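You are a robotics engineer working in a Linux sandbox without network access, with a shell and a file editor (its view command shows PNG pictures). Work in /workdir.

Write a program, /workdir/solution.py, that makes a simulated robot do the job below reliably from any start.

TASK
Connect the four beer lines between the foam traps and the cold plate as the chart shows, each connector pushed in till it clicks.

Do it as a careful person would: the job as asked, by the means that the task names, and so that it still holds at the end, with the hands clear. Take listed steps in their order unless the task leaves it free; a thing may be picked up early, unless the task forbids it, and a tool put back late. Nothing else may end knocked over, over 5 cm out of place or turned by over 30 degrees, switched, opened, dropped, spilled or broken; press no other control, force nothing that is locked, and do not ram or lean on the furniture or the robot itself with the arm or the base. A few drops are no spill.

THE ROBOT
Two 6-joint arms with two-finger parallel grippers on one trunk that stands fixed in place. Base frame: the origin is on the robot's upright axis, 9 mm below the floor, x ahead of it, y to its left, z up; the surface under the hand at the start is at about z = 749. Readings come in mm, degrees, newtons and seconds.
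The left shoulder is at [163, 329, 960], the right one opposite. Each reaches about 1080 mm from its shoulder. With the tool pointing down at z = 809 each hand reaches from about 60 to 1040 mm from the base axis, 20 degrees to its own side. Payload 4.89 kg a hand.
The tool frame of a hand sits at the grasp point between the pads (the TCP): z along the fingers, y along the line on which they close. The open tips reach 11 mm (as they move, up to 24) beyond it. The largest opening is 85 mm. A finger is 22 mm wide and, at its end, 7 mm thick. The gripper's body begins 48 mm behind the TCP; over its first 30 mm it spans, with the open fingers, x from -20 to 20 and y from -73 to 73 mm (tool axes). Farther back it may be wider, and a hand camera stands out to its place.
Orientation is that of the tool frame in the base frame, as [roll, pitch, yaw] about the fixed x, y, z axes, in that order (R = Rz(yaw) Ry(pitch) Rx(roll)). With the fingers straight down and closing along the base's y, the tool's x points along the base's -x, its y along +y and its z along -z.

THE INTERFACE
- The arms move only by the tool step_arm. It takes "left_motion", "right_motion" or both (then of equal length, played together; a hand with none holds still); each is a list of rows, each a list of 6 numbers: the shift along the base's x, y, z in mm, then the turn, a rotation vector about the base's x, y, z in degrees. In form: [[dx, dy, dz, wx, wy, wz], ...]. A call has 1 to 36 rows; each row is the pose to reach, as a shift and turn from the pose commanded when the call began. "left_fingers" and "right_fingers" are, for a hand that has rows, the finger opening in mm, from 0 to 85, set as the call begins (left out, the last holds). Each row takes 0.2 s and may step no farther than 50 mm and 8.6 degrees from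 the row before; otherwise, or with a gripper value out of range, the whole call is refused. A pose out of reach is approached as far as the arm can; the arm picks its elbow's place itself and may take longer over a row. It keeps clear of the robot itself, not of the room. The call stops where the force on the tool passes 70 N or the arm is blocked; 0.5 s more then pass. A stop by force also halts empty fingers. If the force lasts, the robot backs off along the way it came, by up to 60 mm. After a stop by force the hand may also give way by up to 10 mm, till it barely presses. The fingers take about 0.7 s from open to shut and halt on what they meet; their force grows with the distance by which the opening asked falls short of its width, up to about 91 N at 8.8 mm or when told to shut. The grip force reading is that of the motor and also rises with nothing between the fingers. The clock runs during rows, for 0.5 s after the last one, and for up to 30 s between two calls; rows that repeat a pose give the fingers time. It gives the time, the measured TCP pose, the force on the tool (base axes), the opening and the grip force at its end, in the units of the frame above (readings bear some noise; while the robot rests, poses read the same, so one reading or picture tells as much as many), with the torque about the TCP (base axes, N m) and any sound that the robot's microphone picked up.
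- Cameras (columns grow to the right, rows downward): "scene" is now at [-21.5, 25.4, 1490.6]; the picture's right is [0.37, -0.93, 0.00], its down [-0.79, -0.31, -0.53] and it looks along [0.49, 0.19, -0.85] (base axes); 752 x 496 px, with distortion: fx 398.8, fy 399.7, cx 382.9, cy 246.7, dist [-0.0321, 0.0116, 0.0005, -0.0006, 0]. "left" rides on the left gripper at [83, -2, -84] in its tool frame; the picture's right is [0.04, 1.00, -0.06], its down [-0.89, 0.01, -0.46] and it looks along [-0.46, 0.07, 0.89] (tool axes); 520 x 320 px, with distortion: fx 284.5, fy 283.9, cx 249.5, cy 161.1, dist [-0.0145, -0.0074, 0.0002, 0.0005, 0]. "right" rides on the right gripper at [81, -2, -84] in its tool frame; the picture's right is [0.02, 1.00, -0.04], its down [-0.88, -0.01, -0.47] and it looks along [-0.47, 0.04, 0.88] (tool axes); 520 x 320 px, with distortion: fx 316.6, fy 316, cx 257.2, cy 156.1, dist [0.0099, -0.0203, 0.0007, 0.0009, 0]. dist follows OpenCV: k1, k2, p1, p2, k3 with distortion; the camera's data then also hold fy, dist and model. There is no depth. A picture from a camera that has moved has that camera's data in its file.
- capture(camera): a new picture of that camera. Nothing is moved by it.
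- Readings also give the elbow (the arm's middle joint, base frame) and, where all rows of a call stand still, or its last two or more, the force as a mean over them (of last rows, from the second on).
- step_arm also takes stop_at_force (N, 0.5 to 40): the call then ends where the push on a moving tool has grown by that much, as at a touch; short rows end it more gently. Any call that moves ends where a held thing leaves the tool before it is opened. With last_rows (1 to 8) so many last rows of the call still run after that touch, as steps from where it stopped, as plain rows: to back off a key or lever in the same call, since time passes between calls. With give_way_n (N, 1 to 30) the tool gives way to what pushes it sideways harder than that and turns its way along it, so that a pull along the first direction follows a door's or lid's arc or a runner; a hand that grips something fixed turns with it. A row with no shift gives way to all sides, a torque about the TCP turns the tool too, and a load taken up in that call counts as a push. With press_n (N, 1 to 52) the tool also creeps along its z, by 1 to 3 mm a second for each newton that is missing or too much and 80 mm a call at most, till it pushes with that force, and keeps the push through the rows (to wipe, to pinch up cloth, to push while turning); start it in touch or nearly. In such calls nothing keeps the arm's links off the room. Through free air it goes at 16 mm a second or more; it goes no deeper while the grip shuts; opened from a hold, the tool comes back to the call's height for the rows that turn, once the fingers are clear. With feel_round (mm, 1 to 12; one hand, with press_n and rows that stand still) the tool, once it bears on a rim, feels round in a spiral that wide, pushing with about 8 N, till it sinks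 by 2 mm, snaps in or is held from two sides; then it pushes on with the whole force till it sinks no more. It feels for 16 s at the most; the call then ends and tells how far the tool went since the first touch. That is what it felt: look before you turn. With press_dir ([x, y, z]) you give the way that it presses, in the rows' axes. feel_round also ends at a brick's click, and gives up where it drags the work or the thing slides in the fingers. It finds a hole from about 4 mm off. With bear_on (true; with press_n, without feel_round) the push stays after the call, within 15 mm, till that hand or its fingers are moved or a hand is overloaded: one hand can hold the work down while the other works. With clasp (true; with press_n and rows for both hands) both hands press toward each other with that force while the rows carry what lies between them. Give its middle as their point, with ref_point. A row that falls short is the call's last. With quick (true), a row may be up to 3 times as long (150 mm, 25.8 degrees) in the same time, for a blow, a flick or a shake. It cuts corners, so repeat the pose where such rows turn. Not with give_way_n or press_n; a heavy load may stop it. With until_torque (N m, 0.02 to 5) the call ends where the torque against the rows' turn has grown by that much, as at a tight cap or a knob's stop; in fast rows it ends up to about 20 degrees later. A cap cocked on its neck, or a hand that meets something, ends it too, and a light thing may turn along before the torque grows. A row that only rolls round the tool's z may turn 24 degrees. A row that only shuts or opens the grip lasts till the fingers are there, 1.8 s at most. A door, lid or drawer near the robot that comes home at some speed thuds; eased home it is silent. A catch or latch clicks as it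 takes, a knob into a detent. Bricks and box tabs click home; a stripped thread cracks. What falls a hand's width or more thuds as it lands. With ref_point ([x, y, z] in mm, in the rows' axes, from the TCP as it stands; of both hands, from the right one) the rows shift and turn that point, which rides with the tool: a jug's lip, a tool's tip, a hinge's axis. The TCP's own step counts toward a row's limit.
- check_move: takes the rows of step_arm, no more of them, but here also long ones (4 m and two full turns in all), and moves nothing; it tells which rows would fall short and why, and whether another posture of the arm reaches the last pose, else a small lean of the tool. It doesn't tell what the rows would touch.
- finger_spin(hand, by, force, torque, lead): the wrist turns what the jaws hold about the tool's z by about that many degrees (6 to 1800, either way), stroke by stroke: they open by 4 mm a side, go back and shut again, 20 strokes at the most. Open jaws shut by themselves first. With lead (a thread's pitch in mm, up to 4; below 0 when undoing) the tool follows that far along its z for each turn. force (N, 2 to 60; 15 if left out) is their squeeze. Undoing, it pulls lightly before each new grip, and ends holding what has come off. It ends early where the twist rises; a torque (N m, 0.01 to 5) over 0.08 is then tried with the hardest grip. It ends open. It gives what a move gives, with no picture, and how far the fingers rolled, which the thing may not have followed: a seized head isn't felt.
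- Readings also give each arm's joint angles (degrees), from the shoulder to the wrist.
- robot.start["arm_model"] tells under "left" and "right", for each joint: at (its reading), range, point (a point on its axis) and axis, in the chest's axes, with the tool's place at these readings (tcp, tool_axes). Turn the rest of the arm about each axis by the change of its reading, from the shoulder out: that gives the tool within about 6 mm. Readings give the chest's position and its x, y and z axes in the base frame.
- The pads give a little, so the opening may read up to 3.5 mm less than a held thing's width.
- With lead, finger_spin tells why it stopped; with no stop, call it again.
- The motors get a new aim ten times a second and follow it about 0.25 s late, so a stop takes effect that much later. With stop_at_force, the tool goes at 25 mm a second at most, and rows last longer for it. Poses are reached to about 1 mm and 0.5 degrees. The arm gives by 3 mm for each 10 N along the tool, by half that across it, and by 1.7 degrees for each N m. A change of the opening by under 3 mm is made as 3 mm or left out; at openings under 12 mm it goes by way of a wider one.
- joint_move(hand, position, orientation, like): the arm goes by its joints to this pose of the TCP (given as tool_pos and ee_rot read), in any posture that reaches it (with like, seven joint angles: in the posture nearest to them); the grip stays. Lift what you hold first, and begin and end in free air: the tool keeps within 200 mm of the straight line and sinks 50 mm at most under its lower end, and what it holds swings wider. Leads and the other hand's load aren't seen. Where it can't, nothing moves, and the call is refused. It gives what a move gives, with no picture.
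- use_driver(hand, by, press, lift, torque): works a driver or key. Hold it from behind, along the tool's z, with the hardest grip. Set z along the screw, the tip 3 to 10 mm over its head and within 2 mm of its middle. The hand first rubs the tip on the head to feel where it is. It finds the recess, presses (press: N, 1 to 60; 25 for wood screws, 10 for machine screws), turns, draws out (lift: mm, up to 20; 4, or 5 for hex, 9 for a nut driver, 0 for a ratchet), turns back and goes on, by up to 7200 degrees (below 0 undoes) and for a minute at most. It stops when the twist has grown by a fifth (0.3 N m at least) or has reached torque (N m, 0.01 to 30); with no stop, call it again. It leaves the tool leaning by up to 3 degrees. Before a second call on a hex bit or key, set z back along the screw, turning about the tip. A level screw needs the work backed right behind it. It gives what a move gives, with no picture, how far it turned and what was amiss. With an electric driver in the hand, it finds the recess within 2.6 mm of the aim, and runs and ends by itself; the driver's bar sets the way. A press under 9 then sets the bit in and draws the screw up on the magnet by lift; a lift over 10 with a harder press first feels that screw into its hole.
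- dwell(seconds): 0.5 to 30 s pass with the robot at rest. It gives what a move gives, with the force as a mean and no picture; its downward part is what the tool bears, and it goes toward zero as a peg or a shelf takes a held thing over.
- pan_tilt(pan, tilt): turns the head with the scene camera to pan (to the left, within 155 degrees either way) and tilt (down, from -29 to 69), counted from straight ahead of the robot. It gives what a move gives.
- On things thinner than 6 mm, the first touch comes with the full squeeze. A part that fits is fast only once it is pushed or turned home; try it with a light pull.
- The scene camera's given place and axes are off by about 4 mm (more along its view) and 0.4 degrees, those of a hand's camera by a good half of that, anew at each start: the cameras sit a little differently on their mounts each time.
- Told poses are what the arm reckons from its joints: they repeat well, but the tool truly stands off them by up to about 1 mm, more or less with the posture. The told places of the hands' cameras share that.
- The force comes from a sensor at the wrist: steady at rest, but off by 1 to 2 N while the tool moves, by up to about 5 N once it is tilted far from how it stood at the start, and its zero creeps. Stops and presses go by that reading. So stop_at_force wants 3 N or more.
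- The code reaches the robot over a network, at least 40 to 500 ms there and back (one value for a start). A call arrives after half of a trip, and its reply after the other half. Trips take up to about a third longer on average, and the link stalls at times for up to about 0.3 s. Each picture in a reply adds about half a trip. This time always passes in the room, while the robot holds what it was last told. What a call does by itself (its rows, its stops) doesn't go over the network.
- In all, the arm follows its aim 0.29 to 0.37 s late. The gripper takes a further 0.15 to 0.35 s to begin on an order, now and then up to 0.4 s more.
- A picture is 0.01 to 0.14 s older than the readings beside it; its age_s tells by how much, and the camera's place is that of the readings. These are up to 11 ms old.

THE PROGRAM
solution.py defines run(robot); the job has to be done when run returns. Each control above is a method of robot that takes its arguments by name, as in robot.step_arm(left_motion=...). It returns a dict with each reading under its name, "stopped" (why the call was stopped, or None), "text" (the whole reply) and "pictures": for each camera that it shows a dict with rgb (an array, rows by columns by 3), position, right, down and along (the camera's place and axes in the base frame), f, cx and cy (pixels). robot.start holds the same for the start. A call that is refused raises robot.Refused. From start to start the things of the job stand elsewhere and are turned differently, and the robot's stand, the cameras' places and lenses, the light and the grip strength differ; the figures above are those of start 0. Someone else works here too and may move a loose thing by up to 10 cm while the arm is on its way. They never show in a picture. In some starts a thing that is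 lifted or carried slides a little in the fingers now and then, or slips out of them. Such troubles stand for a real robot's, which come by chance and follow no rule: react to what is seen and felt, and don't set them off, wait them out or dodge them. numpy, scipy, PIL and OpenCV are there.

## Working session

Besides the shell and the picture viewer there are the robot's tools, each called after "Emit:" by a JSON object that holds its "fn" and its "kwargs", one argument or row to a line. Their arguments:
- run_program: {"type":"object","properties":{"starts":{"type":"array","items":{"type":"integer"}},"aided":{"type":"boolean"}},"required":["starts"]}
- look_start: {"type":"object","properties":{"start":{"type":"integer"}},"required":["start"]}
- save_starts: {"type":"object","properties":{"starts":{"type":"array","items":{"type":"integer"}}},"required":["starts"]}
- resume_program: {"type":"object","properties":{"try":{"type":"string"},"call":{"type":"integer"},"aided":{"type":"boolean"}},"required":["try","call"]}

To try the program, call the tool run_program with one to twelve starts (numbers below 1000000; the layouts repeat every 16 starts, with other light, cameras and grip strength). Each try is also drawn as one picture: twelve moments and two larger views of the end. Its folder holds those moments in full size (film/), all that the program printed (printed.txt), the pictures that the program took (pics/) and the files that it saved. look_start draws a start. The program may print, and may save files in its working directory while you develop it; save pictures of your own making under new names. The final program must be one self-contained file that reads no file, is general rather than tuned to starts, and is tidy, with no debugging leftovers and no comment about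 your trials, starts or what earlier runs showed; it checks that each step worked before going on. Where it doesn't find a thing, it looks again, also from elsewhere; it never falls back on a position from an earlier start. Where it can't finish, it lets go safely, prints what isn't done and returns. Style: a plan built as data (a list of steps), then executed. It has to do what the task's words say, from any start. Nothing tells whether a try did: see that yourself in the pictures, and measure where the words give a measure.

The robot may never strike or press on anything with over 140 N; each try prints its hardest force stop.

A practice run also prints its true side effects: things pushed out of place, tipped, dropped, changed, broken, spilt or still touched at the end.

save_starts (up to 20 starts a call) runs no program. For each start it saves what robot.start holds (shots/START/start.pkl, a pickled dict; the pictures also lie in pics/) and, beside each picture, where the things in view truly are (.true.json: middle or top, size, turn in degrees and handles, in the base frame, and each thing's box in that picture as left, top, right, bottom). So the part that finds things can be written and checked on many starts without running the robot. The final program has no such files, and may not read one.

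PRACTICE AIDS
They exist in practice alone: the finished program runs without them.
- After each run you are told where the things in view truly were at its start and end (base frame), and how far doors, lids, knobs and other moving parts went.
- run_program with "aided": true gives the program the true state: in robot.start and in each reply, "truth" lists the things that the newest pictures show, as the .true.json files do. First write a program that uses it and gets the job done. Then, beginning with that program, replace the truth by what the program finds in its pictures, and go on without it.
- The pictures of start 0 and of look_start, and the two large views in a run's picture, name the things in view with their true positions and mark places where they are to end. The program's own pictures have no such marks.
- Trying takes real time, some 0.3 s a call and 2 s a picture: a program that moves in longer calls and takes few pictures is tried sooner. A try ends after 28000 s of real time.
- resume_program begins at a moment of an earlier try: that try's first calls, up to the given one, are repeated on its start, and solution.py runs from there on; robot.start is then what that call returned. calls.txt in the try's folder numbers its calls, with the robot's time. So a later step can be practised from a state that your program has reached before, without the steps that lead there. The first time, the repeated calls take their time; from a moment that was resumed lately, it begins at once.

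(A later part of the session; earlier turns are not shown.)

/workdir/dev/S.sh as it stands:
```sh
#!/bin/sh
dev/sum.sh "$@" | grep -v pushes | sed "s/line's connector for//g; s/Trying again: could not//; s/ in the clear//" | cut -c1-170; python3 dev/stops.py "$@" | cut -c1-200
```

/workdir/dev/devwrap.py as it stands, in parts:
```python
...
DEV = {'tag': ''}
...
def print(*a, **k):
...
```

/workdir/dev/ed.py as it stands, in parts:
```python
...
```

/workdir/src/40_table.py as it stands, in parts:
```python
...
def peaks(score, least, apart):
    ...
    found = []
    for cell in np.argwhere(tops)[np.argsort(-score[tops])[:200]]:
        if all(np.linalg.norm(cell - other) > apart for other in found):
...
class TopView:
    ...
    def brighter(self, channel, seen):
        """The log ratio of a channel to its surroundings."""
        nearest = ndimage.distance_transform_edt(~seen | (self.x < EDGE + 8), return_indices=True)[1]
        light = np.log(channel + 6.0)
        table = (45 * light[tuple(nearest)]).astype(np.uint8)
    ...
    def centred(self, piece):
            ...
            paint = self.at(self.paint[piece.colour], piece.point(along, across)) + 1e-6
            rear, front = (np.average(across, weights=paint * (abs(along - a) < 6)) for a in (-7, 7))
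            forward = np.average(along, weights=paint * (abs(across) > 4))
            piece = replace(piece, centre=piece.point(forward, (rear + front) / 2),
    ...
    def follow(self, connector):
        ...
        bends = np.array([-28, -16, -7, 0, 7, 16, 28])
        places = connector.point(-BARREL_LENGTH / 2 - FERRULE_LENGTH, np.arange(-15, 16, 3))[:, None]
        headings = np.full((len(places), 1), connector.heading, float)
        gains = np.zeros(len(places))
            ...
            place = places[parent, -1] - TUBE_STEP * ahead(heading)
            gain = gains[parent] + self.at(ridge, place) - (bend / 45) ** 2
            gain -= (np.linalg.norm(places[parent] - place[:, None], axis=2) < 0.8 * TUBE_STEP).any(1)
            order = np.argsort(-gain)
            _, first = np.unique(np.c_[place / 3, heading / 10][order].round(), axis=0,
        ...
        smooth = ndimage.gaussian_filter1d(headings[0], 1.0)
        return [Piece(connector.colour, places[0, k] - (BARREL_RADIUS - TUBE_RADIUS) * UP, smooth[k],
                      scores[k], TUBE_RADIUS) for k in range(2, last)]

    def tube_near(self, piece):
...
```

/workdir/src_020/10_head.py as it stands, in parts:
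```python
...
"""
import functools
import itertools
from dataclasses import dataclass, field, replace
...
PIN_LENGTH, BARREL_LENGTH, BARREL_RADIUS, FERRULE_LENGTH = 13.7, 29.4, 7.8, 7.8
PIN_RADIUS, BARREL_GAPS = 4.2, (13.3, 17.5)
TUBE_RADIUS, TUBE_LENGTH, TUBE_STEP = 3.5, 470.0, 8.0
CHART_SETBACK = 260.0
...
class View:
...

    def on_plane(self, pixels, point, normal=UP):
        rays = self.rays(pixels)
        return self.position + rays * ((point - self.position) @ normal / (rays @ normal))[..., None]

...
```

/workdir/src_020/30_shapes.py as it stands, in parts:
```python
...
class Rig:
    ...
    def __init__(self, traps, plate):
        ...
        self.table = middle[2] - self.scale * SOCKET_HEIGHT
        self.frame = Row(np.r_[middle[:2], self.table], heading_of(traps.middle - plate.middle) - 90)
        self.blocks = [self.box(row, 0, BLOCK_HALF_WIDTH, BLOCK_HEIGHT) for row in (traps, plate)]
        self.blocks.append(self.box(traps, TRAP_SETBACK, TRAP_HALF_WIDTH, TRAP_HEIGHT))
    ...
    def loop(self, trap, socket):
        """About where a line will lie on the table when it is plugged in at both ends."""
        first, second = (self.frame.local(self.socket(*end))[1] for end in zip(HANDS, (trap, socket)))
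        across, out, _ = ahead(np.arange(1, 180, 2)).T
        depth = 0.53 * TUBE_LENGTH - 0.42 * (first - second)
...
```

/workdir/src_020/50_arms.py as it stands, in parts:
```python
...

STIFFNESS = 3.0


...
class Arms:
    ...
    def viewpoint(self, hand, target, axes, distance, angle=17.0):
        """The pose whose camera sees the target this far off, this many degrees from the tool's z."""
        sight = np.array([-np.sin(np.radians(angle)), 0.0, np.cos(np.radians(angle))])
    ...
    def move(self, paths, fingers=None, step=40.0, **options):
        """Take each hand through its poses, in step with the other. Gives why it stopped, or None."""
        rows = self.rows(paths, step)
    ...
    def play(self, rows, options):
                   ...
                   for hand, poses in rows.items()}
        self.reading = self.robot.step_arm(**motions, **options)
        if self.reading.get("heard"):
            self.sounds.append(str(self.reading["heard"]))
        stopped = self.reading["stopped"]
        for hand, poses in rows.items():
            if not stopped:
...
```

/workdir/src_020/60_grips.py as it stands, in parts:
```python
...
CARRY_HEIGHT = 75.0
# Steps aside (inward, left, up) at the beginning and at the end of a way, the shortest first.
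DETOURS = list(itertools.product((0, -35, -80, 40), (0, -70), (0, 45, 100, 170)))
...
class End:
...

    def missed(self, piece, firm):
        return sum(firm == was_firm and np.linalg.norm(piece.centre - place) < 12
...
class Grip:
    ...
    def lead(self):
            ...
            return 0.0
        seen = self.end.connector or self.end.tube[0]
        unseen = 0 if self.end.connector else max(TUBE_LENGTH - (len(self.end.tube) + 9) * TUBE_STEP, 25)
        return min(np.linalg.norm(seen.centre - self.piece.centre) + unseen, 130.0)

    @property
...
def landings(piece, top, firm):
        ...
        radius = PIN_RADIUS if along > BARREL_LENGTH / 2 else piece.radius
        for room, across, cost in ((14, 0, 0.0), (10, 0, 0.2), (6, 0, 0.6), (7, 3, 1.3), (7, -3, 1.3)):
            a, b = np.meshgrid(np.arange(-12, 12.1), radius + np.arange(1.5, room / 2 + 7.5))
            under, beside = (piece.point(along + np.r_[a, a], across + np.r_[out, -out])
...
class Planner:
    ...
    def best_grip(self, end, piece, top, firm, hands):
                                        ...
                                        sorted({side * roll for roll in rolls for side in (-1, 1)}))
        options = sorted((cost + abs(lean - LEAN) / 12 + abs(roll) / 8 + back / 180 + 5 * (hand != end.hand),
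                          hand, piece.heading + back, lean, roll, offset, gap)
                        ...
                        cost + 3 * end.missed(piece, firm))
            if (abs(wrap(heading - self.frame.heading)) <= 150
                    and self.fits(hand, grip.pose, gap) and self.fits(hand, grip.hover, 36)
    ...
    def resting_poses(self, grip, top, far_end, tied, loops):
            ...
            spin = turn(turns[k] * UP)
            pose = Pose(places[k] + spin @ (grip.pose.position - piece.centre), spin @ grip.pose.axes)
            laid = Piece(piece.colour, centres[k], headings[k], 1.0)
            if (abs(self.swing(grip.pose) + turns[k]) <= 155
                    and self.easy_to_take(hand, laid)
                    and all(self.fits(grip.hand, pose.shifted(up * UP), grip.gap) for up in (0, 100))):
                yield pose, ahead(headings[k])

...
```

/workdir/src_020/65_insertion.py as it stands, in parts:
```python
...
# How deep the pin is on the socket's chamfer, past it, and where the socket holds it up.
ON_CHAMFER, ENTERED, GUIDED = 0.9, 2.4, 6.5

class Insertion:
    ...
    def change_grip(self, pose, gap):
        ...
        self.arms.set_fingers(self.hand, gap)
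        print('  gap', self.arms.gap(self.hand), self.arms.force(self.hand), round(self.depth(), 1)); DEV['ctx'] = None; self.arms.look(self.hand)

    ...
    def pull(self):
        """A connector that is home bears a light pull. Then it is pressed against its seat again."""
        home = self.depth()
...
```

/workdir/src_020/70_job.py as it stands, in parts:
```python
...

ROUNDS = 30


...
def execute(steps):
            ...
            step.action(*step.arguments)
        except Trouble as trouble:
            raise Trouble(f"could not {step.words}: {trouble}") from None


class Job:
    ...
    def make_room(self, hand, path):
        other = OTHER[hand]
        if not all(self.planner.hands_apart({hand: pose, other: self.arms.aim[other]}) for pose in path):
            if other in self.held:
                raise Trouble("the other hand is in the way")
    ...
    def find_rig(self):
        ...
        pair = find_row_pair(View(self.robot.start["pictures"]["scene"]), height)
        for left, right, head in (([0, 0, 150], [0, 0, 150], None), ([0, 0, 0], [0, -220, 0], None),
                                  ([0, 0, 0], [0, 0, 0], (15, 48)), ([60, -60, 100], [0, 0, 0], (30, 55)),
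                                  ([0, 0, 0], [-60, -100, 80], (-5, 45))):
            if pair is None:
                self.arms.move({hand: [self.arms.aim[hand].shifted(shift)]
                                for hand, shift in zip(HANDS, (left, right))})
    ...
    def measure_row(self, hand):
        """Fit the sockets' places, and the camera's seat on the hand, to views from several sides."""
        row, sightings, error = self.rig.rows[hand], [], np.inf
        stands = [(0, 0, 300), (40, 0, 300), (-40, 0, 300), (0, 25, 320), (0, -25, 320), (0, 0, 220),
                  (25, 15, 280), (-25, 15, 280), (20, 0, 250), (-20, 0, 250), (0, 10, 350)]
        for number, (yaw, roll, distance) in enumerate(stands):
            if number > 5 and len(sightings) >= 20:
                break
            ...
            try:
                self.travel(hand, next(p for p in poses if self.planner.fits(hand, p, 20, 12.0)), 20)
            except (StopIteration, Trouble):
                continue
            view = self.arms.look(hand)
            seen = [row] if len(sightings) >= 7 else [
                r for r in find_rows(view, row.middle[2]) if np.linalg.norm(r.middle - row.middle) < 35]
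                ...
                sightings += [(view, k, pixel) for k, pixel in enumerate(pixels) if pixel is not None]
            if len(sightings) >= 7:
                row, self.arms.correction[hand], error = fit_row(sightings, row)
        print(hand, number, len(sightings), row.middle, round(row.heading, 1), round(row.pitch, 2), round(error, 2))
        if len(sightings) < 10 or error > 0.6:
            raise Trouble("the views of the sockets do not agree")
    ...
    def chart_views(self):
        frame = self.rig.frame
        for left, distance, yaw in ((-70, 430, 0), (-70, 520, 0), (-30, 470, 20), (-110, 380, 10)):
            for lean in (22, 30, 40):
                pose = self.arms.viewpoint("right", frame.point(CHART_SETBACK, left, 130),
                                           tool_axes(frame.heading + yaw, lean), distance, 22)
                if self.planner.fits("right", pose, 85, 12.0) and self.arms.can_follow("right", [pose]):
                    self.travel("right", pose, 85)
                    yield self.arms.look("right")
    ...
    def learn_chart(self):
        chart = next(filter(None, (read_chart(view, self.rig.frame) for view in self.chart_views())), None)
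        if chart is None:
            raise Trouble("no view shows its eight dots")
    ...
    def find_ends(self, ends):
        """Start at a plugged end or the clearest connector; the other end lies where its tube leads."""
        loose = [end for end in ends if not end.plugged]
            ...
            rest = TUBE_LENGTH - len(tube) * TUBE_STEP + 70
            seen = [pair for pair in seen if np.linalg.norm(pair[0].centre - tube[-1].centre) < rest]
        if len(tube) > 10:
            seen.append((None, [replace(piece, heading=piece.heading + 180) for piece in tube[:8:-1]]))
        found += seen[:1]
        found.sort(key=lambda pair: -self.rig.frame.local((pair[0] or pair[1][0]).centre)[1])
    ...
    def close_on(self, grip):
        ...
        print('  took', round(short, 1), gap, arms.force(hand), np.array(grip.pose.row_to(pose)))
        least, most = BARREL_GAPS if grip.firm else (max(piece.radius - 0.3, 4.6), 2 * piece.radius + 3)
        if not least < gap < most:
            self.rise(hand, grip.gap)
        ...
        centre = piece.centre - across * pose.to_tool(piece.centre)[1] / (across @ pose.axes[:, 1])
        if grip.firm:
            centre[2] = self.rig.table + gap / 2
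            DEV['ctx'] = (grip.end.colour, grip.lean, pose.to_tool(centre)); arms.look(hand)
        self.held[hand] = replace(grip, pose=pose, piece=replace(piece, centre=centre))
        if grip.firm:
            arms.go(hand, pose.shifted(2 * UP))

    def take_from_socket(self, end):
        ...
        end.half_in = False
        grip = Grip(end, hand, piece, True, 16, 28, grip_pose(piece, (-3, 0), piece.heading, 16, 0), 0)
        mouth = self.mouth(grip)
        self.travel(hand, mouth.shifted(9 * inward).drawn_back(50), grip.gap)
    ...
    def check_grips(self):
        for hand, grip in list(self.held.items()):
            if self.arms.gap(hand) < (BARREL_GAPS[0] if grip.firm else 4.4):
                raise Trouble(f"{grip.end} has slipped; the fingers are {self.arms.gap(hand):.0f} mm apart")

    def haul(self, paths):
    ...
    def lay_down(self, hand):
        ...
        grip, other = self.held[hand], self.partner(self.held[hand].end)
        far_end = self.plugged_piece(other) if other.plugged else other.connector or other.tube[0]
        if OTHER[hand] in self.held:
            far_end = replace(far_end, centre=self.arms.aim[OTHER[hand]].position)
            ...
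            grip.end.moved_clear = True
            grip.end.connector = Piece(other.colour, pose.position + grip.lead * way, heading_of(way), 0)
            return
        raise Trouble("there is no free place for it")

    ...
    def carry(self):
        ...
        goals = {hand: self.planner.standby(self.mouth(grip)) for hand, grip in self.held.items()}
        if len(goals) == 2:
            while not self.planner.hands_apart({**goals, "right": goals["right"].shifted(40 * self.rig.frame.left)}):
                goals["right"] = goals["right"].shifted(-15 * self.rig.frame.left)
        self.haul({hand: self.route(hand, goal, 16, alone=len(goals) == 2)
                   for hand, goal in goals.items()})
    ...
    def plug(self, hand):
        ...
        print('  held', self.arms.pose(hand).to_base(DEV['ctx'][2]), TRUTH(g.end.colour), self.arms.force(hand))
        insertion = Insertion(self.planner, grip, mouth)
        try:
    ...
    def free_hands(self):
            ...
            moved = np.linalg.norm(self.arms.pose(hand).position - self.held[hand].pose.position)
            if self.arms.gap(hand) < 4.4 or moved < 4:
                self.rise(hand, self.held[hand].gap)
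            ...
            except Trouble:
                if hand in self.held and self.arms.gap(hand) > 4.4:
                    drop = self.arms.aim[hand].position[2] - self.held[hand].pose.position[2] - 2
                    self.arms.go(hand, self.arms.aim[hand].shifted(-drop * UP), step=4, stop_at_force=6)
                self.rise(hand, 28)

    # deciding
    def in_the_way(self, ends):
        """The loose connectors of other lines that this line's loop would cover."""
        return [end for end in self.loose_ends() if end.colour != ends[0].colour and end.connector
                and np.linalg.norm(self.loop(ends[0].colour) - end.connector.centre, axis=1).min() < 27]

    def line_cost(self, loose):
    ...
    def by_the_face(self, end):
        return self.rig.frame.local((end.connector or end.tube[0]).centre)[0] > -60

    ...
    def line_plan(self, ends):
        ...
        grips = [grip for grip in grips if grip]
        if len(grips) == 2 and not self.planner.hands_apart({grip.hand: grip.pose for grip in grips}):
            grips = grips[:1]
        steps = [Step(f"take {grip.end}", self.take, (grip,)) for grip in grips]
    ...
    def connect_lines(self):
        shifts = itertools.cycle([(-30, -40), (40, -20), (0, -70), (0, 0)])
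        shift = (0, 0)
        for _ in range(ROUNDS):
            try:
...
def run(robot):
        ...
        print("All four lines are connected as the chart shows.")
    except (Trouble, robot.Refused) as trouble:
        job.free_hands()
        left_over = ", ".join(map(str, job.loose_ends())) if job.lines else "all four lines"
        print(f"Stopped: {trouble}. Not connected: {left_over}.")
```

```bash
cd /workdir && cat src/20_sockets.py src/45_chart.py; grep -n "print(\|DEV\|TRUTH" src/*.py | cut -c1-120; awk 'length>100 {print FILENAME": "FNR": "length}' src/*.py; cat dev/sum.sh
```

```text
# ------------------------------------------------------------------------------------- sockets

@dataclass(eq=False)
class Row:
    """Four sockets on an upright face, numbered from the left; heading is the way in."""
    middle: np.ndarray
    heading: float
    pitch: float = SOCKET_PITCH
    score: float = 0.0

    @property
    def inward(self):
        return ahead(self.heading)

    @property
    def left(self):
        return ahead(self.heading + 90)

    @property
    def sockets(self):
        return self.middle + np.outer([1.5, 0.5, -0.5, -1.5], self.left) * self.pitch

    def point(self, inward, left, up):
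        inward, left, up = (np.asarray(a, float)[..., None] for a in (inward, left, up))
        return self.middle + inward * self.inward + left * self.left + up * UP

    def local(self, points):
        return (points - self.middle) @ np.array([self.inward, self.left, UP]).T


def face_circle(row, radius, angles):
    """Offsets on the face of a row; angle 0 is up."""
    a = np.radians(np.asarray(angles, float))[..., None]
    return np.asarray(radius)[..., None] * (np.sin(a) * row.left + np.cos(a) * UP)


def dark_spots(view, height):
    """Dark blobs of a socket's size, placed on the level plane at this height."""
    found = []
    for sigma in 1.3 * 1.35 ** np.arange(9):
        response = view.log_grey(1.7 * sigma) - view.log_grey(0.8 * sigma)
        peaks = (response == ndimage.maximum_filter(response, 5)) & (response > 0.04)
        pixels = np.argwhere(peaks)[:, ::-1].astype(float)
        if len(pixels):
            points = view.on_plane(pixels, height * UP)
            depth = (points - view.position) @ view.axes[:, 2]
            size = sigma * depth / view.focal[0]
            keep = (size > 4.5) & (size < 8.5) & (np.hypot(points[:, 0], points[:, 1]) < 1400)
            found += zip(response[peaks][keep], points[keep])
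    spots = np.empty((0, 3))
    for _, point in sorted(found, key=lambda f: -f[0])[:900]:
        if not np.any(np.linalg.norm(spots - point, axis=1) < 9):
            spots = np.vstack([spots, point])
    return spots


def find_rows(view, height):
    """Rows of four dark discs on a plain lighter face, the best first."""
    spots = dark_spots(view, height)
    if len(spots) < 4:
        return []
    tree, grey, rows = cKDTree(spots), view.log_grey(0.5), []
    for i, j in tree.query_pairs(3.5 * SOCKET_PITCH):
        first, last = sorted([spots[i], spots[j]], key=lambda p: -p[1])
        pitch, heading = np.linalg.norm(first - last) / 3, heading_of(first - last) - 90
        if pitch < 0.82 * SOCKET_PITCH or abs(heading) > 60:
            continue
        misses, which = tree.query(first + np.outer(np.arange(4) / 3, last - first))
        if misses.max() > 8:
            continue
        row = Row(spots[which].mean(0), heading, pitch)
        centres = row.sockets[:, None]
        inside = view.sample(grey, centres + face_circle(row, 7.0, np.arange(0, 360, 30)))
        outside = view.sample(grey, centres + face_circle(row, 18.0, np.arange(60, 301, 20)))
        below = view.sample(grey, np.array([row.point(0, a, -23) for a in range(-80, 81, 5)]))
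        contrast = np.quantile(outside, 0.15, axis=1) - np.quantile(inside, 0.7, axis=1)
        row.score = np.sort(contrast)[:2].mean() - 3 * np.abs(np.diff(below)).mean()
        rows.append(row)
    return sorted((row for row in rows if row.score > 0.25), key=lambda row: -row.score)


def find_row_pair(view, height):
    """The foam traps' row and the cold plate's row, which stand side by side, or None."""
    best, best_score = None, 0.0
    for traps, plate in itertools.permutations(find_rows(view, height), 2):
        inward, left, _ = plate.local(traps.middle)
        beside = 215 < left < 380 and abs(inward) < 70 and abs(traps.heading - plate.heading) < 25
        if beside and traps.score + plate.score > best_score:
            best, best_score = (traps, plate), traps.score + plate.score
    return best


def socket_pixel(view, row, guess):
    """The pixel of a socket's centre, from a circle fitted to its rim, or None if it is hidden."""
    grey = view.log_grey(0.7)
    angles = np.arange(0, 360, 7.5)
    spokes = np.c_[np.sin(np.radians(angles)), np.cos(np.radians(angles)), np.ones(len(angles))]
    centre, radius = np.array(guess, float), SOCKET_RADIUS * row.pitch / SOCKET_PITCH
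    for reach in (5.0, 3.0, 2.0):
        radii = radius + np.arange(-reach, reach, 0.1)
        points = centre + face_circle(row, radii[None], angles[:, None])
        if not view.sees(points).all():
            return None
        slope = ndimage.gaussian_filter1d(view.sample(grey, points), 5, axis=1, order=1)
        rim = radii[slope.argmax(1)]
        fit = least_squares(lambda c: spokes @ c - rim, [0, 0, radius], loss="cauchy", f_scale=0.3)
        centre, radius = centre + fit.x[0] * row.left + fit.x[1] * UP, fit.x[2]
    round_enough = np.mean(np.abs(fit.fun) < 0.7) > 0.7
    return view.project(centre) if round_enough and 8.5 < radius < 14 else None


def fit_row(sightings, row):
    """The row and the camera's correction that best explain (view, socket, pixel) sightings."""
    views = {id(view): view for view, _, _ in sightings}.values()
    spread = np.array([2.0, 2.0, 3.0, 0.25, 0.25, 0.25])

    def misfit(x):
        for view in views:
            view.correct(x[5:])
        sockets = Row(x[:3], x[3], x[4]).sockets
        errors = [(view.project(sockets[k]) - pixel) / 0.4 for view, k, pixel in sightings]
        return np.concatenate(errors + [x[5:] / spread])

    start = np.r_[row.middle, row.heading, row.pitch, np.zeros(6)]
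    fit = least_squares(misfit, least_squares(misfit, start).x, loss="soft_l1", f_scale=2.0)
    error = 0.4 * np.median(np.abs(fit.fun[:-6]))
    return Row(fit.x[:3], fit.x[3], fit.x[4]), fit.x[5:], error


# --------------------------------------------------------------------------------------- chart

CHART_CELL = 1.5
CHART_SLOTS = np.array([0, 1, 2, 3, 4.55, 5.55, 6.55, 7.55])


def chart_picture(view, frame):
    """The view, redrawn on an upright plane behind the blocks."""
    left, up = np.meshgrid(np.arange(345, -400, -CHART_CELL), np.arange(340, 0, -CHART_CELL))
    points = frame.point(CHART_SETBACK, left, up)
    return view.colours(points) * view.sees(points)[..., None]


def line_tops(paint, paper):
    """Where a drawn line comes up from below and ends in a dot, the best first."""
    y, x = np.mgrid[-20:21, -20:21] * CHART_CELL
    distance = np.hypot(x, y)
    ring = (distance > 12) & (distance < 18) & (y < 6)
    parts = [(paint, distance < 7), (paint, (abs(x) < 3) & (y > 8) & (y < 24)),
             (paper, ring & (x < -8)), (paper, ring & (x > 8)),
             (1 - paint, ring & (abs(x) < 4))]
    score = np.prod([cv2.filter2D(image, -1, mask / mask.sum()) for image, mask in parts], axis=0)
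    return [peak[::-1] for peak in peaks(cv2.GaussianBlur(score, (0, 0), 1.0), 0.2, 14)[:3]]


def outline_depth(light, spot):
    """How clearly a pale dot with a dark outline is drawn near a spot."""
    spokes = np.array([ahead(angle)[:2] for angle in range(150, 391, 20)])
    radii = np.arange(6, 12, 0.5) / CHART_CELL
    depths = []
    for shift in itertools.product(range(-3, 4), repeat=2):
        centre = spot + shift
        inside, rim = (ndimage.map_coordinates(light, p.T[::-1], order=1, mode="nearest")
                       for p in (centre + 1.5 * spokes, centre + spokes[:, None] * radii[:, None]))
        depths.append(inside.min() - np.quantile(rim.min(0), 0.8))
    return max(depths)


def read_chart(view, frame):
    """For each colour, its foam trap and its cold plate socket (from the left), or None."""
    rgb = chart_picture(view, frame)
    smooth = cv2.GaussianBlur(rgb, (0, 0), 1.0)
    middle = smooth[60:170, 160:370].reshape(-1, 3)
    paper_rgb = np.median(middle[middle[:, 2] >= np.quantile(middle[:, 2], 0.6)], axis=0)
    tint = chroma(smooth) - chroma(paper_rgb)
    paper = ramp(np.linalg.norm(tint, axis=2), 0.4, 0.15) * (smooth[..., 1] > 0.3 * paper_rgb[1])
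    tops = {colour: line_tops(paint, paper) for colour, paint in strong_colours(tint, 12).items()}
    light, best, best_depth = np.log(rgb.mean(2) + 6.0), None, 0.04
    for pairs in itertools.product(*(itertools.combinations(t, 2) for t in tops.values())):
        dots = sorted((*dot, colour) for colour, pair in zip(tops, pairs) for dot in pair)
        places, colours = np.array([dot[:2] for dot in dots]), [dot[2] for dot in dots]
        if len(set(colours[:3])) < 3:
            continue
        for white in itertools.product(range(4), range(4, 8)):
            slots = [k for k in range(8) if k not in white]
            powers = np.vander(CHART_SLOTS - CHART_SLOTS.mean(), 3)
            terms = np.linalg.lstsq(powers[slots], places, rcond=None)[0]
            row, (bend, pitch, _) = powers @ terms, np.linalg.norm(terms, axis=1)
            if np.abs(row[slots] - places).max() > 0.11 * pitch or bend > 0.05 * pitch:
                continue
            depth = min(outline_depth(light, row[k]) for k in white)
            if depth > best_depth:
                names = dict(zip(slots, colours))
                best_depth, best = depth, {
                    colour: [k % 4 for k in range(8) if names.get(k, "white") == colour]
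                    for colour in COLOURS}
    return best


src/65_insertion.py:47:        print('  push+', wanted, round(self.depth(), 1), self.arms.force(self.hand), self.arms.so
src/65_insertion.py:77:        print('  push', up, left, round(self.depth(), 1))
src/65_insertion.py:98:        print('  steer', angle, round(self.depth(), 1), self.arms.force(self.hand))
src/65_insertion.py:108:        print('  caught', round(resistance, 1))
src/65_insertion.py:130:        print('  gap', self.arms.gap(self.hand), self.arms.force(self.hand), round(self.depth(),
src/65_insertion.py:154:        print('  pull', round(self.depth(), 1), self.arms.force(self.hand), self.arms.sounds, se
src/70_job.py:15:        print('STEP', step.words)
src/70_job.py:85:            print('  hooked', self.arms.force(hand))
src/70_job.py:132:        print(hand, number, len(sightings), row.middle, round(row.heading, 1), round(row.pitch, 2), ro
src/70_job.py:157:        print(chart)
src/70_job.py:171:                print(f"Trying again: {end} has come out")
src/70_job.py:219:            print(' ', end.colour, end.hand, connector and (self.rig.frame.local(connector.centre), ro
src/70_job.py:241:                print('  not seen', back)
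src/70_job.py:249:            print('  close', piece and (piece.centre, (piece.centre - grip.piece.centre), round(wrap(p
src/70_job.py:291:        print('  took', round(short, 1), gap, arms.force(hand), np.array(grip.pose.row_to(pose)))
src/70_job.py:300:            DEV['ctx'] = (grip.end.colour, grip.lean, pose.to_tool(centre)); arms.look(hand)
src/70_job.py:331:            print('  jolt', [self.arms.force(hand) for hand in paths])
src/70_job.py:383:            print('  lay', self.rig.frame.local(pose.position + grip.lead * way), np.array(grip.pose.r
src/70_job.py:417:        g = self.held[hand]; DEV['ctx'] = (g.end.colour, g.lean, g.pose.to_tool(g.piece.centre)); self
src/70_job.py:418:        print('  held', self.arms.pose(hand).to_base(DEV['ctx'][2]), TRUTH(g.end.colour), self.arms.fo
src/70_job.py:497:        print('  plan', ends[0].colour, round(cost, 1), [g and (g.lean, round(g.cost, 1)) for g in gri
src/70_job.py:527:                print(f"Trying again: {trouble}")
src/70_job.py:541:        print("All four lines are connected as the chart shows.")
src/70_job.py:545:        print(f"Stopped: {trouble}. Not connected: {left_over}.")
src/10_head.py: 124: 101
src/30_shapes.py: 71: 101
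src/30_shapes.py: 100: 102
src/40_table.py: 102: 101
src/40_table.py: 159: 101
src/40_table.py: 180: 101
src/40_table.py: 189: 102
src/40_table.py: 199: 101
src/50_arms.py: 94: 102
src/50_arms.py: 127: 102
src/60_grips.py: 69: 105
src/60_grips.py: 96: 103
src/60_grips.py: 206: 109
src/60_grips.py: 212: 105
src/60_grips.py: 278: 102
src/60_grips.py: 282: 103
src/65_insertion.py: 47: 102
src/65_insertion.py: 130: 146
src/65_insertion.py: 150: 101
src/65_insertion.py: 154: 120
src/70_job.py: 39: 105
src/70_job.py: 96: 106
src/70_job.py: 110: 102
src/70_job.py: 112: 101
src/70_job.py: 121: 101
src/70_job.py: 126: 104
src/70_job.py: 129: 102
src/70_job.py: 132: 116
src/70_job.py: 144: 104
src/70_job.py: 152: 107
src/70_job.py: 198: 104
src/70_job.py: 210: 101
src/70_job.py: 212: 103
src/70_job.py: 219: 202
src/70_job.py: 249: 254
src/70_job.py: 292: 104
src/70_job.py: 309: 103
src/70_job.py: 321: 108
src/70_job.py: 383: 115
src/70_job.py: 388: 105
src/70_job.py: 403: 117
src/70_job.py: 417: 118
src/70_job.py: 418: 112
src/70_job.py: 448: 104
src/70_job.py: 456: 104
src/70_job.py: 497: 196
src/70_job.py: 503: 102
#!/bin/sh
# short summary of runs
for d in "$@"; do echo "== $d  $(tail -1 $d/out.txt | cut -c1-200)"; grep -h "Trying\|CRASH\|Error\|STEP lay" $d/out.txt | cut -c1-230; echo "   pushes: $(grep -h '  push' $d/out.txt | awk '{printf "%s%s ", ($2=="push+"?"+":""), ($0~/snap/?"S":"-")}')"; done
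```

```bash
cd /workdir && PYTHONPATH=dev:$PYTHONPATH python3 - <<'E'
from ed import ed
ed('src/10_head.py',
 ('''        return self.position + rays * ((point - self.position) @ normal / (rays @ normal))[..., None]''',
  '''        return self.position + rays * (height - self.position[2]) / rays[..., 2:]'''),
 ('def on_plane(self, pixels, point, normal=UP):','def on_level(self, pixels, height):'),
 ('import functools\n','import contextlib\nimport functools\n'))
ed('src/20_sockets.py',
 ('view.on_plane(pixels, height * UP)','view.on_level(pixels, height)'),
 ('        peaks = (response','        tops = (response'),('np.argwhere(peaks)','np.argwhere(tops)'),('response[peaks]','response[tops]'))
ed('src/30_shapes.py',
 ('''        self.frame = Row(np.r_[middle[:2], self.table], heading_of(traps.middle - plate.middle) - 90)
''','''        heading = heading_of(traps.middle - plate.middle) - 90
        self.frame = Row(np.r_[middle[:2], self.table], heading)
'''),
 ('''        first, second = (self.frame.local(self.socket(*end))[1] for end in zip(HANDS, (trap, socket)))
''','''        first = self.frame.local(self.socket("left", trap))[1]
        second = self.frame.local(self.socket("right", socket))[1]
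'''))
ed('src/40_table.py',
 ('''        nearest = ndimage.distance_transform_edt(~seen | (self.x < EDGE + 8), return_indices=True)[1]
''','''        unknown = ~seen | (self.x < EDGE + 8)
        nearest = ndimage.distance_transform_edt(unknown, return_indices=True)[1]
'''),
 ('''            rear, front = (np.average(across, weights=paint * (abs(along - a) < 6)) for a in (-7, 7))
''','''            rear, front = (np.average(across, weights=paint * (abs(along - middle) < 6))
                           for middle in (-7, 7))
'''),
 ('''        places = connector.point(-BARREL_LENGTH / 2 - FERRULE_LENGTH, np.arange(-15, 16, 3))[:, None]
''','''        behind = -BARREL_LENGTH / 2 - FERRULE_LENGTH
        places = connector.point(behind, np.arange(-15, 16, 3))[:, None]
'''),
 ('''            gain = gains[parent] + self.at(ridge, place) - (bend / 45) ** 2
            gain -= (np.linalg.norm(places[parent] - place[:, None], axis=2) < 0.8 * TUBE_STEP).any(1)
''','''            visited = np.linalg.norm(places[parent] - place[:, None], axis=2) < 0.8 * TUBE_STEP
            gain = gains[parent] + self.at(ridge, place) - (bend / 45) ** 2 - visited.any(1)
'''),
 ('''        return [Piece(connector.colour, places[0, k] - (BARREL_RADIUS - TUBE_RADIUS) * UP, smooth[k],
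                      scores[k], TUBE_RADIUS) for k in range(2, last)]
''','''        centres = places[0] - (BARREL_RADIUS - TUBE_RADIUS) * UP
        return [Piece(connector.colour, centres[k], smooth[k], scores[k], TUBE_RADIUS)
                for k in range(2, last)]
'''))
ed('src/50_arms.py',
 ('''"""The pose whose camera sees the target this far off, this many degrees from the tool's z."""''',
  '''"""The pose whose camera sees the target this far off, at this angle to the tool's z."""'''),
 ('''"""Take each hand through its poses, in step with the other. Gives why it stopped, or None."""''',
  '''"""Take the hands through their poses, in step. Gives why they stopped, or None."""'''),
 ('''        self.reading = self.robot.step_arm(**motions, **options)
''','''        try:
            self.reading = self.robot.step_arm(**motions, **options)
        except self.robot.Refused as refusal:
            raise Trouble(f"the move was refused ({refusal})") from None
'''),
 ('STIFFNESS = 3.0\n','STIFFNESS = 3.0  # newtons for each mm by which an arm is held back\n'))
ed('src/60_grips.py',
 ('''        seen = self.end.connector or self.end.tube[0]
        unseen = 0 if self.end.connector else max(TUBE_LENGTH - (len(self.end.tube) + 9) * TUBE_STEP, 25)
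        return min(np.linalg.norm(seen.centre - self.piece.centre) + unseen, 130.0)
''','''        lead = np.linalg.norm(self.end.outermost.centre - self.piece.centre)
        if not self.end.connector:
            lead += max(TUBE_LENGTH - (len(self.end.tube) + 9) * TUBE_STEP, 25)
        return min(lead, 130.0)
'''),
 ('''    def missed(self, piece, firm):''','''    @property
    def outermost(self):
        """The barrel, else the bit of tube nearest to it, or None if neither was seen."""
        return self.connector or next(iter(self.tube), None)

    def missed(self, piece, firm):'''),
 ('''        for room, across, cost in ((14, 0, 0.0), (10, 0, 0.2), (6, 0, 0.6), (7, 3, 1.3), (7, -3, 1.3)):
''','''        for room, across, cost in OPENINGS:
'''),
 ('''# Steps aside (inward''','''# How the fingers may straddle a piece: the room to spare, the shift sideways, and the cost.
OPENINGS = ((14, 0, 0.0), (10, 0, 0.2), (6, 0, 0.6), (7, 3, 1.3), (7, -3, 1.3))
# Steps aside (inward'''),
 ('        options = sorted((cost + abs(lean','            if (abs(wrap(heading - self.frame.heading)) <= 150','''        options = []
        for stance, landing in itertools.product(stances, landings(piece, top, firm)):
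            (hand, back, lean, roll), (cost, offset, gap, perched) = stance, landing
            cost += abs(lean - LEAN) / 12 + abs(roll) / 8 + back / 180 + 5 * (hand != end.hand)
            if not perched or (lean == 0 and abs(roll) < 10):
                options.append((cost, hand, piece.heading + back, lean, roll, offset, gap))
        for cost, hand, heading, lean, roll, offset, gap in sorted(options):
            pose = grip_pose(piece, offset, heading, lean, roll)
            grip = Grip(end, hand, piece, firm, lean, gap, pose, cost + 3 * end.missed(piece, firm))
'''),
 ('''            pose = Pose(places[k] + spin @ (grip.pose.position - piece.centre), spin @ grip.pose.axes)
''','''            pose = pose_with(spin @ grip.pose.axes, grip.pose.to_tool(piece.centre), places[k])
'''),
 ('''                    and all(self.fits(grip.hand, pose.shifted(up * UP), grip.gap) for up in (0, 100))):
''','''                    and self.fits(grip.hand, pose, grip.gap)
                    and self.fits(grip.hand, pose.shifted(100 * UP), grip.gap)):
'''))
ed('src/65_insertion.py',
 ('0.9, 2.4, 6.5','0.9, 2.4, 6.0'),
 ('''"""A connector that is home bears a light pull. Then it is pressed against its seat again."""''',
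  '''"""A connector that is home bears a light pull. Then it is pressed to its seat again."""'''),
 ("; DEV['ctx'] = None; self.arms.look(self.hand)",""))
ed('src/70_job.py',
 ('''        other = OTHER[hand]
        if not all(self.planner.hands_apart({hand: pose, other: self.arms.aim[other]}) for pose in path):
''','''        other = OTHER[hand]
        if not all(self.planner.hands_apart({**self.arms.aim, hand: pose}) for pose in path):
'''),
 ('ROUNDS = 30\n','''ROUNDS = 36
# While the sockets are hidden: shifts of the left and the right hand, and the head's pan and tilt.
RIG_SEARCH = (([0, 0, 150], [0, 0, 150], None), ([0, 0, 0], [0, -220, 0], None),
              ([0, 0, 0], [0, 0, 0], (15, 48)), ([60, -60, 100], [0, 0, 0], (30, 55)),
              ([0, 0, 0], [-60, -100, 80], (-5, 45)))
# Views of a row of sockets (yaw, roll, distance) and of the chart (left, distance, yaw).
ROW_VIEWS = ((0, 0, 300), (40, 0, 300), (-40, 0, 300), (0, 25, 320), (0, -25, 320), (0, 0, 220),
             (25, 15, 280), (-25, 15, 280), (20, 0, 250), (-20, 0, 250), (0, 10, 350))
CHART_VIEWS = ((-70, 430, 0), (-70, 520, 0), (-30, 470, 20), (-110, 380, 10))
# Shifts (inward, left) of the view from above, for when a line does not show.
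TABLE_VIEWS = ((0, 0), (-30, -40), (40, -20), (0, -70))
'''),
 ('        for left, right, head in (([0, 0, 150]','            if pair is None:\n                self.arms.move','        for left, right, head in RIG_SEARCH:\n'),
 ('''"""Fit the sockets' places, and the camera's seat on the hand, to views from several sides."""''',
  '''"""Fit the sockets' places, and the camera's seat on the hand, to several views."""'''),
 ('        stands = [(0, 0, 300)','            if number > 5','        for number, (yaw, roll, distance) in enumerate(ROW_VIEWS):\n'),
 ('''                self.travel(hand, next(p for p in poses if self.planner.fits(hand, p, 20, 12.0)), 20)
''','''                pose = next(pose for pose in poses if self.planner.fits(hand, pose, 20, 12.0))
                self.travel(hand, pose, 20)
'''),
 ('''            seen = [row] if len(sightings) >= 7 else [''','''            if len(sightings) >= 7:\n                row,''',
  '''            rows = [row] if len(sightings) >= 7 else find_rows(view, row.middle[2])
            seen = next((r for r in rows if np.linalg.norm(r.middle - row.middle) < 35), None)
            if seen:
                pixels = enumerate(socket_pixel(view, seen, socket) for socket in seen.sockets)
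                sightings += [(view, k, pixel) for k, pixel in pixels if pixel is not None]
'''),
 ('''        for left, distance, yaw in ((-70, 430, 0), (-70, 520, 0), (-30, 470, 20), (-110, 380, 10)):
''','''        for left, distance, yaw in CHART_VIEWS:
'''),
 ('''                if self.planner.fits("right", pose, 85, 12.0) and self.arms.can_follow("right", [pose]):
''','''                if (self.planner.fits("right", pose, 85, 12.0)
                        and self.arms.can_follow("right", [pose])):
'''),
 ('''        chart = next(filter(None, (read_chart(view, self.rig.frame) for view in self.chart_views())), None)
''','''        readings = (read_chart(view, self.rig.frame) for view in self.chart_views())
        chart = next(filter(None, readings), None)
'''),
 ('''"""Start at a plugged end or the clearest connector; the other end lies where its tube leads."""''',
  '''"""Begin at a plugged end or the clearest barrel; its tube leads to the other end."""'''),
 ('''            seen = [pair for pair in seen if np.linalg.norm(pair[0].centre - tube[-1].centre) < rest]
''','''            seen = [pair for pair in seen
                    if np.linalg.norm(pair[0].centre - tube[-1].centre) < rest]
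'''),
 ('''            seen.append((None, [replace(piece, heading=piece.heading + 180) for piece in tube[:8:-1]]))
''','''            seen.append((None, [replace(bit, heading=bit.heading + 180) for bit in tube[:8:-1]]))
'''),
 ('''        least, most = BARREL_GAPS if grip.firm else (max(piece.radius - 0.3, 4.6), 2 * piece.radius + 3)
''','''        loose_gaps = max(piece.radius - 0.3, EMPTY_GAP), 2 * piece.radius + 3
        least, most = BARREL_GAPS if grip.firm else loose_gaps
'''),
 ('''            DEV['ctx'] = (grip.end.colour, grip.lean, pose.to_tool(centre)); arms.look(hand)
''',''),
 ('''        if grip.firm:
            centre[2] = self.rig.table + gap / 2
        self.held[hand] = replace(grip, pose=pose, piece=replace(piece, centre=centre))
        if grip.firm:
            arms.go(hand, pose.shifted(2 * UP))
''','''        if grip.firm:
            centre[2] = self.rig.table + gap / 2
            arms.go(hand, pose.shifted(2 * UP))
        self.held[hand] = replace(grip, pose=pose, piece=replace(piece, centre=centre))
'''),
 ('''        grip = Grip(end, hand, piece, True, 16, 28, grip_pose(piece, (-3, 0), piece.heading, 16, 0), 0)
''','''        pose = grip_pose(piece, (-3, 0), piece.heading, 16, 0)
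        grip = Grip(end, hand, piece, firm=True, lean=16, gap=28, pose=pose, cost=0)
'''),
 ('''            if self.arms.gap(hand) < (BARREL_GAPS[0] if grip.firm else 4.4):
                raise Trouble(f"{grip.end} has slipped; the fingers are {self.arms.gap(hand):.0f} mm apart")
''','''            gap = self.arms.gap(hand)
            if gap < (BARREL_GAPS[0] if grip.firm else EMPTY_GAP):
                raise Trouble(f"{grip.end} has slipped; the fingers are {gap:.0f} mm apart")
'''),
 ('''        far_end = self.plugged_piece(other) if other.plugged else other.connector or other.tube[0]
''','''        far_end = self.plugged_piece(other) if other.plugged else other.outermost or grip.piece
'''),
 ('''            grip.end.connector = Piece(other.colour, pose.position + grip.lead * way, heading_of(way), 0)
''','''            grip.end.connector = Piece(other.colour, pose.position + grip.lead * way,
                                       heading_of(way), 0.0)
'''),
 ('''        if len(goals) == 2:
            while not self.planner.hands_apart({**goals, "right": goals["right"].shifted(40 * self.rig.frame.left)}):
                goals["right"] = goals["right"].shifted(-15 * self.rig.frame.left)
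''','''        left = self.rig.frame.left
        while len(goals) == 2 and not self.planner.hands_apart(
                {"left": goals["left"], "right": goals["right"].shifted(40 * left)}):
            goals["right"] = goals["right"].shifted(-15 * left)
'''),
 ("        g = self.held[hand]; DEV['ctx']","        insertion = Insertion(",""),
 ('if self.arms.gap(hand) < 4.4 or moved','if self.arms.gap(hand) < EMPTY_GAP or moved'),
 ('''                if hand in self.held and self.arms.gap(hand) > 4.4:
                    drop = self.arms.aim[hand].position[2] - self.held[hand].pose.position[2] - 2
                    self.arms.go(hand, self.arms.aim[hand].shifted(-drop * UP), step=4, stop_at_force=6)
                self.rise(hand, 28)
''','''                if hand in self.held and self.arms.gap(hand) > EMPTY_GAP:
                    pose = self.arms.aim[hand]
                    drop = pose.position[2] - self.held[hand].pose.position[2] - 2
                    self.arms.go(hand, pose.shifted(-drop * UP), step=4, stop_at_force=6)
                self.rise(hand, 28)

    def give_up(self):
        with contextlib.suppress(Trouble):
            self.free_hands()
            if self.planner:
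                self.park()
'''),
 ('''        return [end for end in self.loose_ends() if end.colour != ends[0].colour and end.connector
                and np.linalg.norm(self.loop(ends[0].colour) - end.connector.centre, axis=1).min() < 27]
''','''        loop = self.loop(ends[0].colour)
        return [end for end in self.loose_ends() if end not in ends and end.connector
                and np.linalg.norm(loop - end.connector.centre, axis=1).min() < 27]
'''),
 ('self.rig.frame.local((end.connector or end.tube[0]).centre)[0]','self.rig.frame.local(end.outermost.centre)[0]'),
 ('''        if len(grips) == 2 and not self.planner.hands_apart({grip.hand: grip.pose for grip in grips}):
''','''        if len(grips) == 2 and not self.planner.hands_apart({g.hand: g.pose for g in grips}):
'''),
 ('''        shifts = itertools.cycle([(-30, -40), (40, -20), (0, -70), (0, 0)])
        shift = (0, 0)
''','''        """Look, carry out the cheapest plan, and look again, till no end is loose."""
        shifts = itertools.cycle(TABLE_VIEWS)
        shift = next(shifts)
'''),
 ('''    except (Trouble, robot.Refused) as trouble:
        job.free_hands()
''','''    except Trouble as trouble:
        job.give_up()
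'''))
ed('src/10_head.py',('PIN_RADIUS, BARREL_GAPS = 4.2, (13.3, 17.5)\n','PIN_RADIUS, BARREL_GAPS, EMPTY_GAP = 4.2, (13.3, 17.5), 4.4\n'))
ed('src/70_job.py',('max(piece.radius - 0.3, EMPTY_GAP)','max(piece.radius - 0.3, EMPTY_GAP + 0.2)'))
import re,glob
for f in glob.glob('src/*.py'):
    L=open(f).read().split('\n')
    L=[l+'  #DBG' if re.match(r"\s*print\(('|hand|chart)",l) else l for l in L]
    open(f,'w').write('\n'.join(L))
E
cat > build.sh <<'E'
#!/bin/sh
cd /workdir
if [ "$1" = final ]; then cat src/*.py | grep -v '#DBG$' > solution.py; else cat src/*.py dev/devwrap.py > solution.py; fi
python3 -m py_compile solution.py; rm -rf __pycache__; wc -l solution.py
E
./build.sh final; awk 'length>100 {print FNR": "length": "$0}' solution.py; grep -n "print(\|DEV\|TRUTH\|on_plane" solution.py; python3 -m pyflakes solution.py 2>&1 | head
python3 - <<'E'
import re,ast
s=open('/workdir/solution.py').read()
t=ast.parse(s)
names=set()
for n in ast.walk(t):
    if isinstance(n,(ast.FunctionDef,ast.ClassDef)): names.add(n.name)
    if isinstance(n,ast.Name) and isinstance(n.ctx,ast.Store): names.add(n.id)
    if isinstance(n,ast.Attribute) and isinstance(n.ctx,ast.Store): names.add(n.attr)
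    if isinstance(n,ast.arg): names.add(n.arg)
print([n for n in names if len(re.findall(r'\b'+n+r'\b',s))<2])
E
```

```text
1871 solution.py
1493:                print(f"Trying again: {end} has come out")
1853:                print(f"Trying again: {trouble}")
1867:        print("All four lines are connected as the chart shows.")
1871:        print(f"Stopped: {trouble}. Not connected: {left_over}.")
python3.13: No module named pyflakes
['run', '__str__']
```

```bash
cd /workdir && PYTHONPATH=dev:$PYTHONPATH python3 - <<'E'
from ed import ed
ed('src/70_job.py',('if number > 5 and len(sightings) >= 20:','if number > 5 and len(sightings) >= 20 and error <= PIXEL_ERROR:'),
 ('len(sightings) < 10 or error > 0.6','len(sightings) < 10 or error > PIXEL_ERROR'),
 ('ROUNDS = 36\n','ROUNDS = 36\nPIXEL_ERROR = 0.6\n'))
E
./build.sh; cat >> solution.py <<'E'
_cp = Job.check_plugs
def _check(self, hand, view):
    _cp(self, hand, view)
    for end in itertools.chain(*self.lines.values()):
        if end.hand == hand == 'right' and end.plugged and not DEV.get('forced'):
            DEV['forced'] = 1; print('Trying again: FORCED', end)
            end.plugged, end.half_in = False, True
            del self.rig.plugs[hand, end.socket]
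Job.check_plugs = _check
_ph = Insertion.push_home
def _push(self):
    DEV['k'] = DEV.get('k', 0) + 1
    if DEV['k'] in (4, 9):
        self.press(0); self.arms.set_fingers(self.hand, 24); self.arms.go(self.hand, self.arms.aim[self.hand].drawn_back(25)); self.arms.set_fingers(self.hand, 0)
        raise Trouble('FORCED slip')
    _ph(self)
Insertion.push_home = _push
E
```

```text
1939 solution.py
```

Emit:
{"fn": "run_program", "kwargs": {
  "starts": [75,83],
  "aided": true
}}

```text
start 75: the program ran to its end; ended at 865 s after 566 calls; force stops 0; side effects: none; picture: runs/022_start75/film.png
truly, at the start (base frame, mm): red beer line middle [410.0, 327.0, 754.0]; red connector middle [384.0, 568.0, 758.0], turned -169.0 degrees; red connector middle [402.0, 82.0, 758.0], turned 176.0 degrees; yellow beer line middle [330.0, 355.0, 754.0]; yellow connector middle [288.0, 590.0, 758.0], turned 12.0 degrees; yellow connector middle [291.0, 117.0, 758.0], turned 158.0 degrees; blue beer line middle [459.0, 280.0, 754.0]; blue connector middle [431.0, 524.0, 758.0], turned -172.0 degrees; blue connector middle [495.0, 38.0, 758.0], turned -145.0 degrees; white beer line middle [377.0, 290.0, 754.0]; white connector middle [332.0, 526.0, 758.0], turned -125.0 degrees; white connector middle [370.0, 46.0, 758.0], turned 174.0 degrees; whisky box middle [432.0, -118.0, 767.0], turned -83.0 degrees; whisky box middle [510.0, -133.0, 767.0], turned -82.0 degrees; shortbread box middle [603.0, -93.0, 767.0], turned -44.0 degrees; whisky box middle [368.0, -155.0, 767.0], turned -80.0 degrees
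truly, at the end (base frame, mm): red beer line middle [400.0, 304.0, 769.0]; red connector middle [486.0, 478.0, 788.0], turned 177.0 degrees; red connector middle [517.0, 171.0, 788.0], turned 21.0 degrees; yellow beer line middle [382.0, 302.0, 772.0]; yellow connector middle [491.0, 430.0, 789.0], turned -100.0 degrees; yellow connector middle [512.0, 219.0, 789.0], turned 90.0 degrees; blue beer line middle [408.0, 210.0, 771.0]; blue connector middle [495.0, 381.0, 788.0], turned 153.0 degrees; blue connector middle [527.0, 75.0, 789.0], turned 92.0 degrees; white beer line middle [393.0, 205.0, 770.0]; white connector middle [500.0, 333.0, 788.0], turned 108.0 degrees; white connector middle [522.0, 123.0, 789.0], turned -18.0 degrees; whisky box middle [432.0, -118.0, 767.0], turned -83.0 degrees; whisky box middle [510.0, -133.0, 767.0], turned -82.0 degrees; shortbread box middle [603.0, -93.0, 767.0], turned -44.0 degrees; whisky box middle [368.0, -155.0, 767.0], turned -80.0 degrees
truly, parts that move: brown carton left bottom flap turns from 90 (shut) to 0 (open) degrees: 0 at the start, 0 to 0 on the way, 0 at the end; brown carton front bottom flap turns from 90 (shut) to 0 (open) degrees: 0 at the start, 0 to 0 on the way, 0 at the end; brown carton left wall turns from 90 (shut) to 0 (open) degrees: 2 at the start, 2 to 2 on the way, 2 at the end

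start 83: the program ran to its end; ended at 841 s after 568 calls; force stops 0; side effects: none; picture: runs/022_start83/film.png
truly, at the start (base frame, mm): red beer line middle [750.0, 121.0, 738.0]; red connector middle [831.0, 352.0, 742.0], turned 152.0 degrees; red connector middle [693.0, -112.0, 742.0], turned 152.0 degrees; yellow beer line middle [656.0, 71.0, 738.0]; yellow connector middle [694.0, 309.0, 742.0], turned -7.0 degrees; yellow connector middle [582.0, -162.0, 742.0], turned -175.0 degrees; blue beer line middle [823.0, 64.0, 738.0]; blue connector middle [858.0, 307.0, 742.0], turned 171.0 degrees; blue connector middle [763.0, -174.0, 742.0], turned 160.0 degrees; white beer line middle [687.0, 48.0, 738.0]; white connector middle [750.0, 283.0, 742.0], turned 159.0 degrees; white connector middle [640.0, -192.0, 742.0], turned -8.0 degrees; whisky box middle [561.0, -293.0, 752.0], turned -107.0 degrees; whisky box middle [639.0, -309.0, 752.0], turned -103.0 degrees; whisky box middle [707.0, -327.0, 752.0], turned -106.0 degrees; shortbread box middle [784.0, -348.0, 754.0], turned -103.0 degrees
truly, at the end (base frame, mm): red beer line middle [759.0, 96.0, 752.0]; red connector middle [899.0, 229.0, 773.0], turned -111.0 degrees; red connector middle [821.0, -68.0, 773.0], turned -86.0 degrees; yellow beer line middle [741.0, 102.0, 755.0]; yellow connector middle [887.0, 183.0, 773.0], turned 112.0 degrees; yellow connector middle [833.0, -22.0, 773.0], turned 73.0 degrees; blue beer line middle [733.0, 6.0, 755.0]; blue connector middle [875.0, 136.0, 773.0], turned -149.0 degrees; blue connector middle [796.0, -162.0, 773.0], turned -99.0 degrees; white beer line middle [717.0, 5.0, 755.0]; white connector middle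 [862.0, 89.0, 773.0], turned 81.0 degrees; white connector middle [809.0, -116.0, 773.0], turned 57.0 degrees; whisky box middle [639.0, -309.0, 752.0], turned -103.0 degrees; whisky box middle [707.0, -327.0, 752.0], turned -106.0 degrees; whisky box middle [561.0, -293.0, 752.0], turned -107.0 degrees; shortbread box middle [784.0, -348.0, 754.0], turned -103.0 degrees
```

```bash
cd /workdir && dev/S.sh runs/022*; python3 dev/seat.py runs/022*; grep -h "from its socket" runs/022*/out.txt; ./build.sh final; rm -rf src_023; cp -r src src_023
```

```text
== runs/022_start75  [566] All four lines are connected as the chart shows.
[144] Trying again: FORCED the red  socket 2
[226]  push home the blue  PORTER: could not push till it clicks: FORCED slip
[465]  push home the yellow  PALE: could not push till it clicks: FORCED slip
== runs/022_start83  [568] All four lines are connected as the chart shows.
[145] Trying again: FORCED the red  socket 2
[237]  push home the blue  PORTER: could not push till it clicks: FORCED slip
[462]  push home the yellow  PALE: could not push till it clicks: FORCED slip
022_start75 149 take_from_socket/execute/connect_lines r [ -50. -106.   57.] [ 0.  1. -1.] 15.7 pop 
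022_start83 150 take_from_socket/execute/connect_lines r [ -49. -106.   58.] [1. 1. 0.] 15.5 pop 
022_start75 r-12 y-12 b-13 w-12 y-12 r-12 w-12 b-11
022_start83 r-14 y-13 b-13 w-13 y-13 r-12 w-11 b-12
[144] STEP take the red line's connector for socket 2 from its socket
[244] STEP take the blue line's connector for PORTER from its socket
[483] STEP take the yellow line's connector for PALE from its socket
[145] STEP take the red line's connector for socket 2 from its socket
[255] STEP take the blue line's connector for PORTER from its socket
[480] STEP take the yellow line's connector for PALE from its socket
1872 solution.py
```

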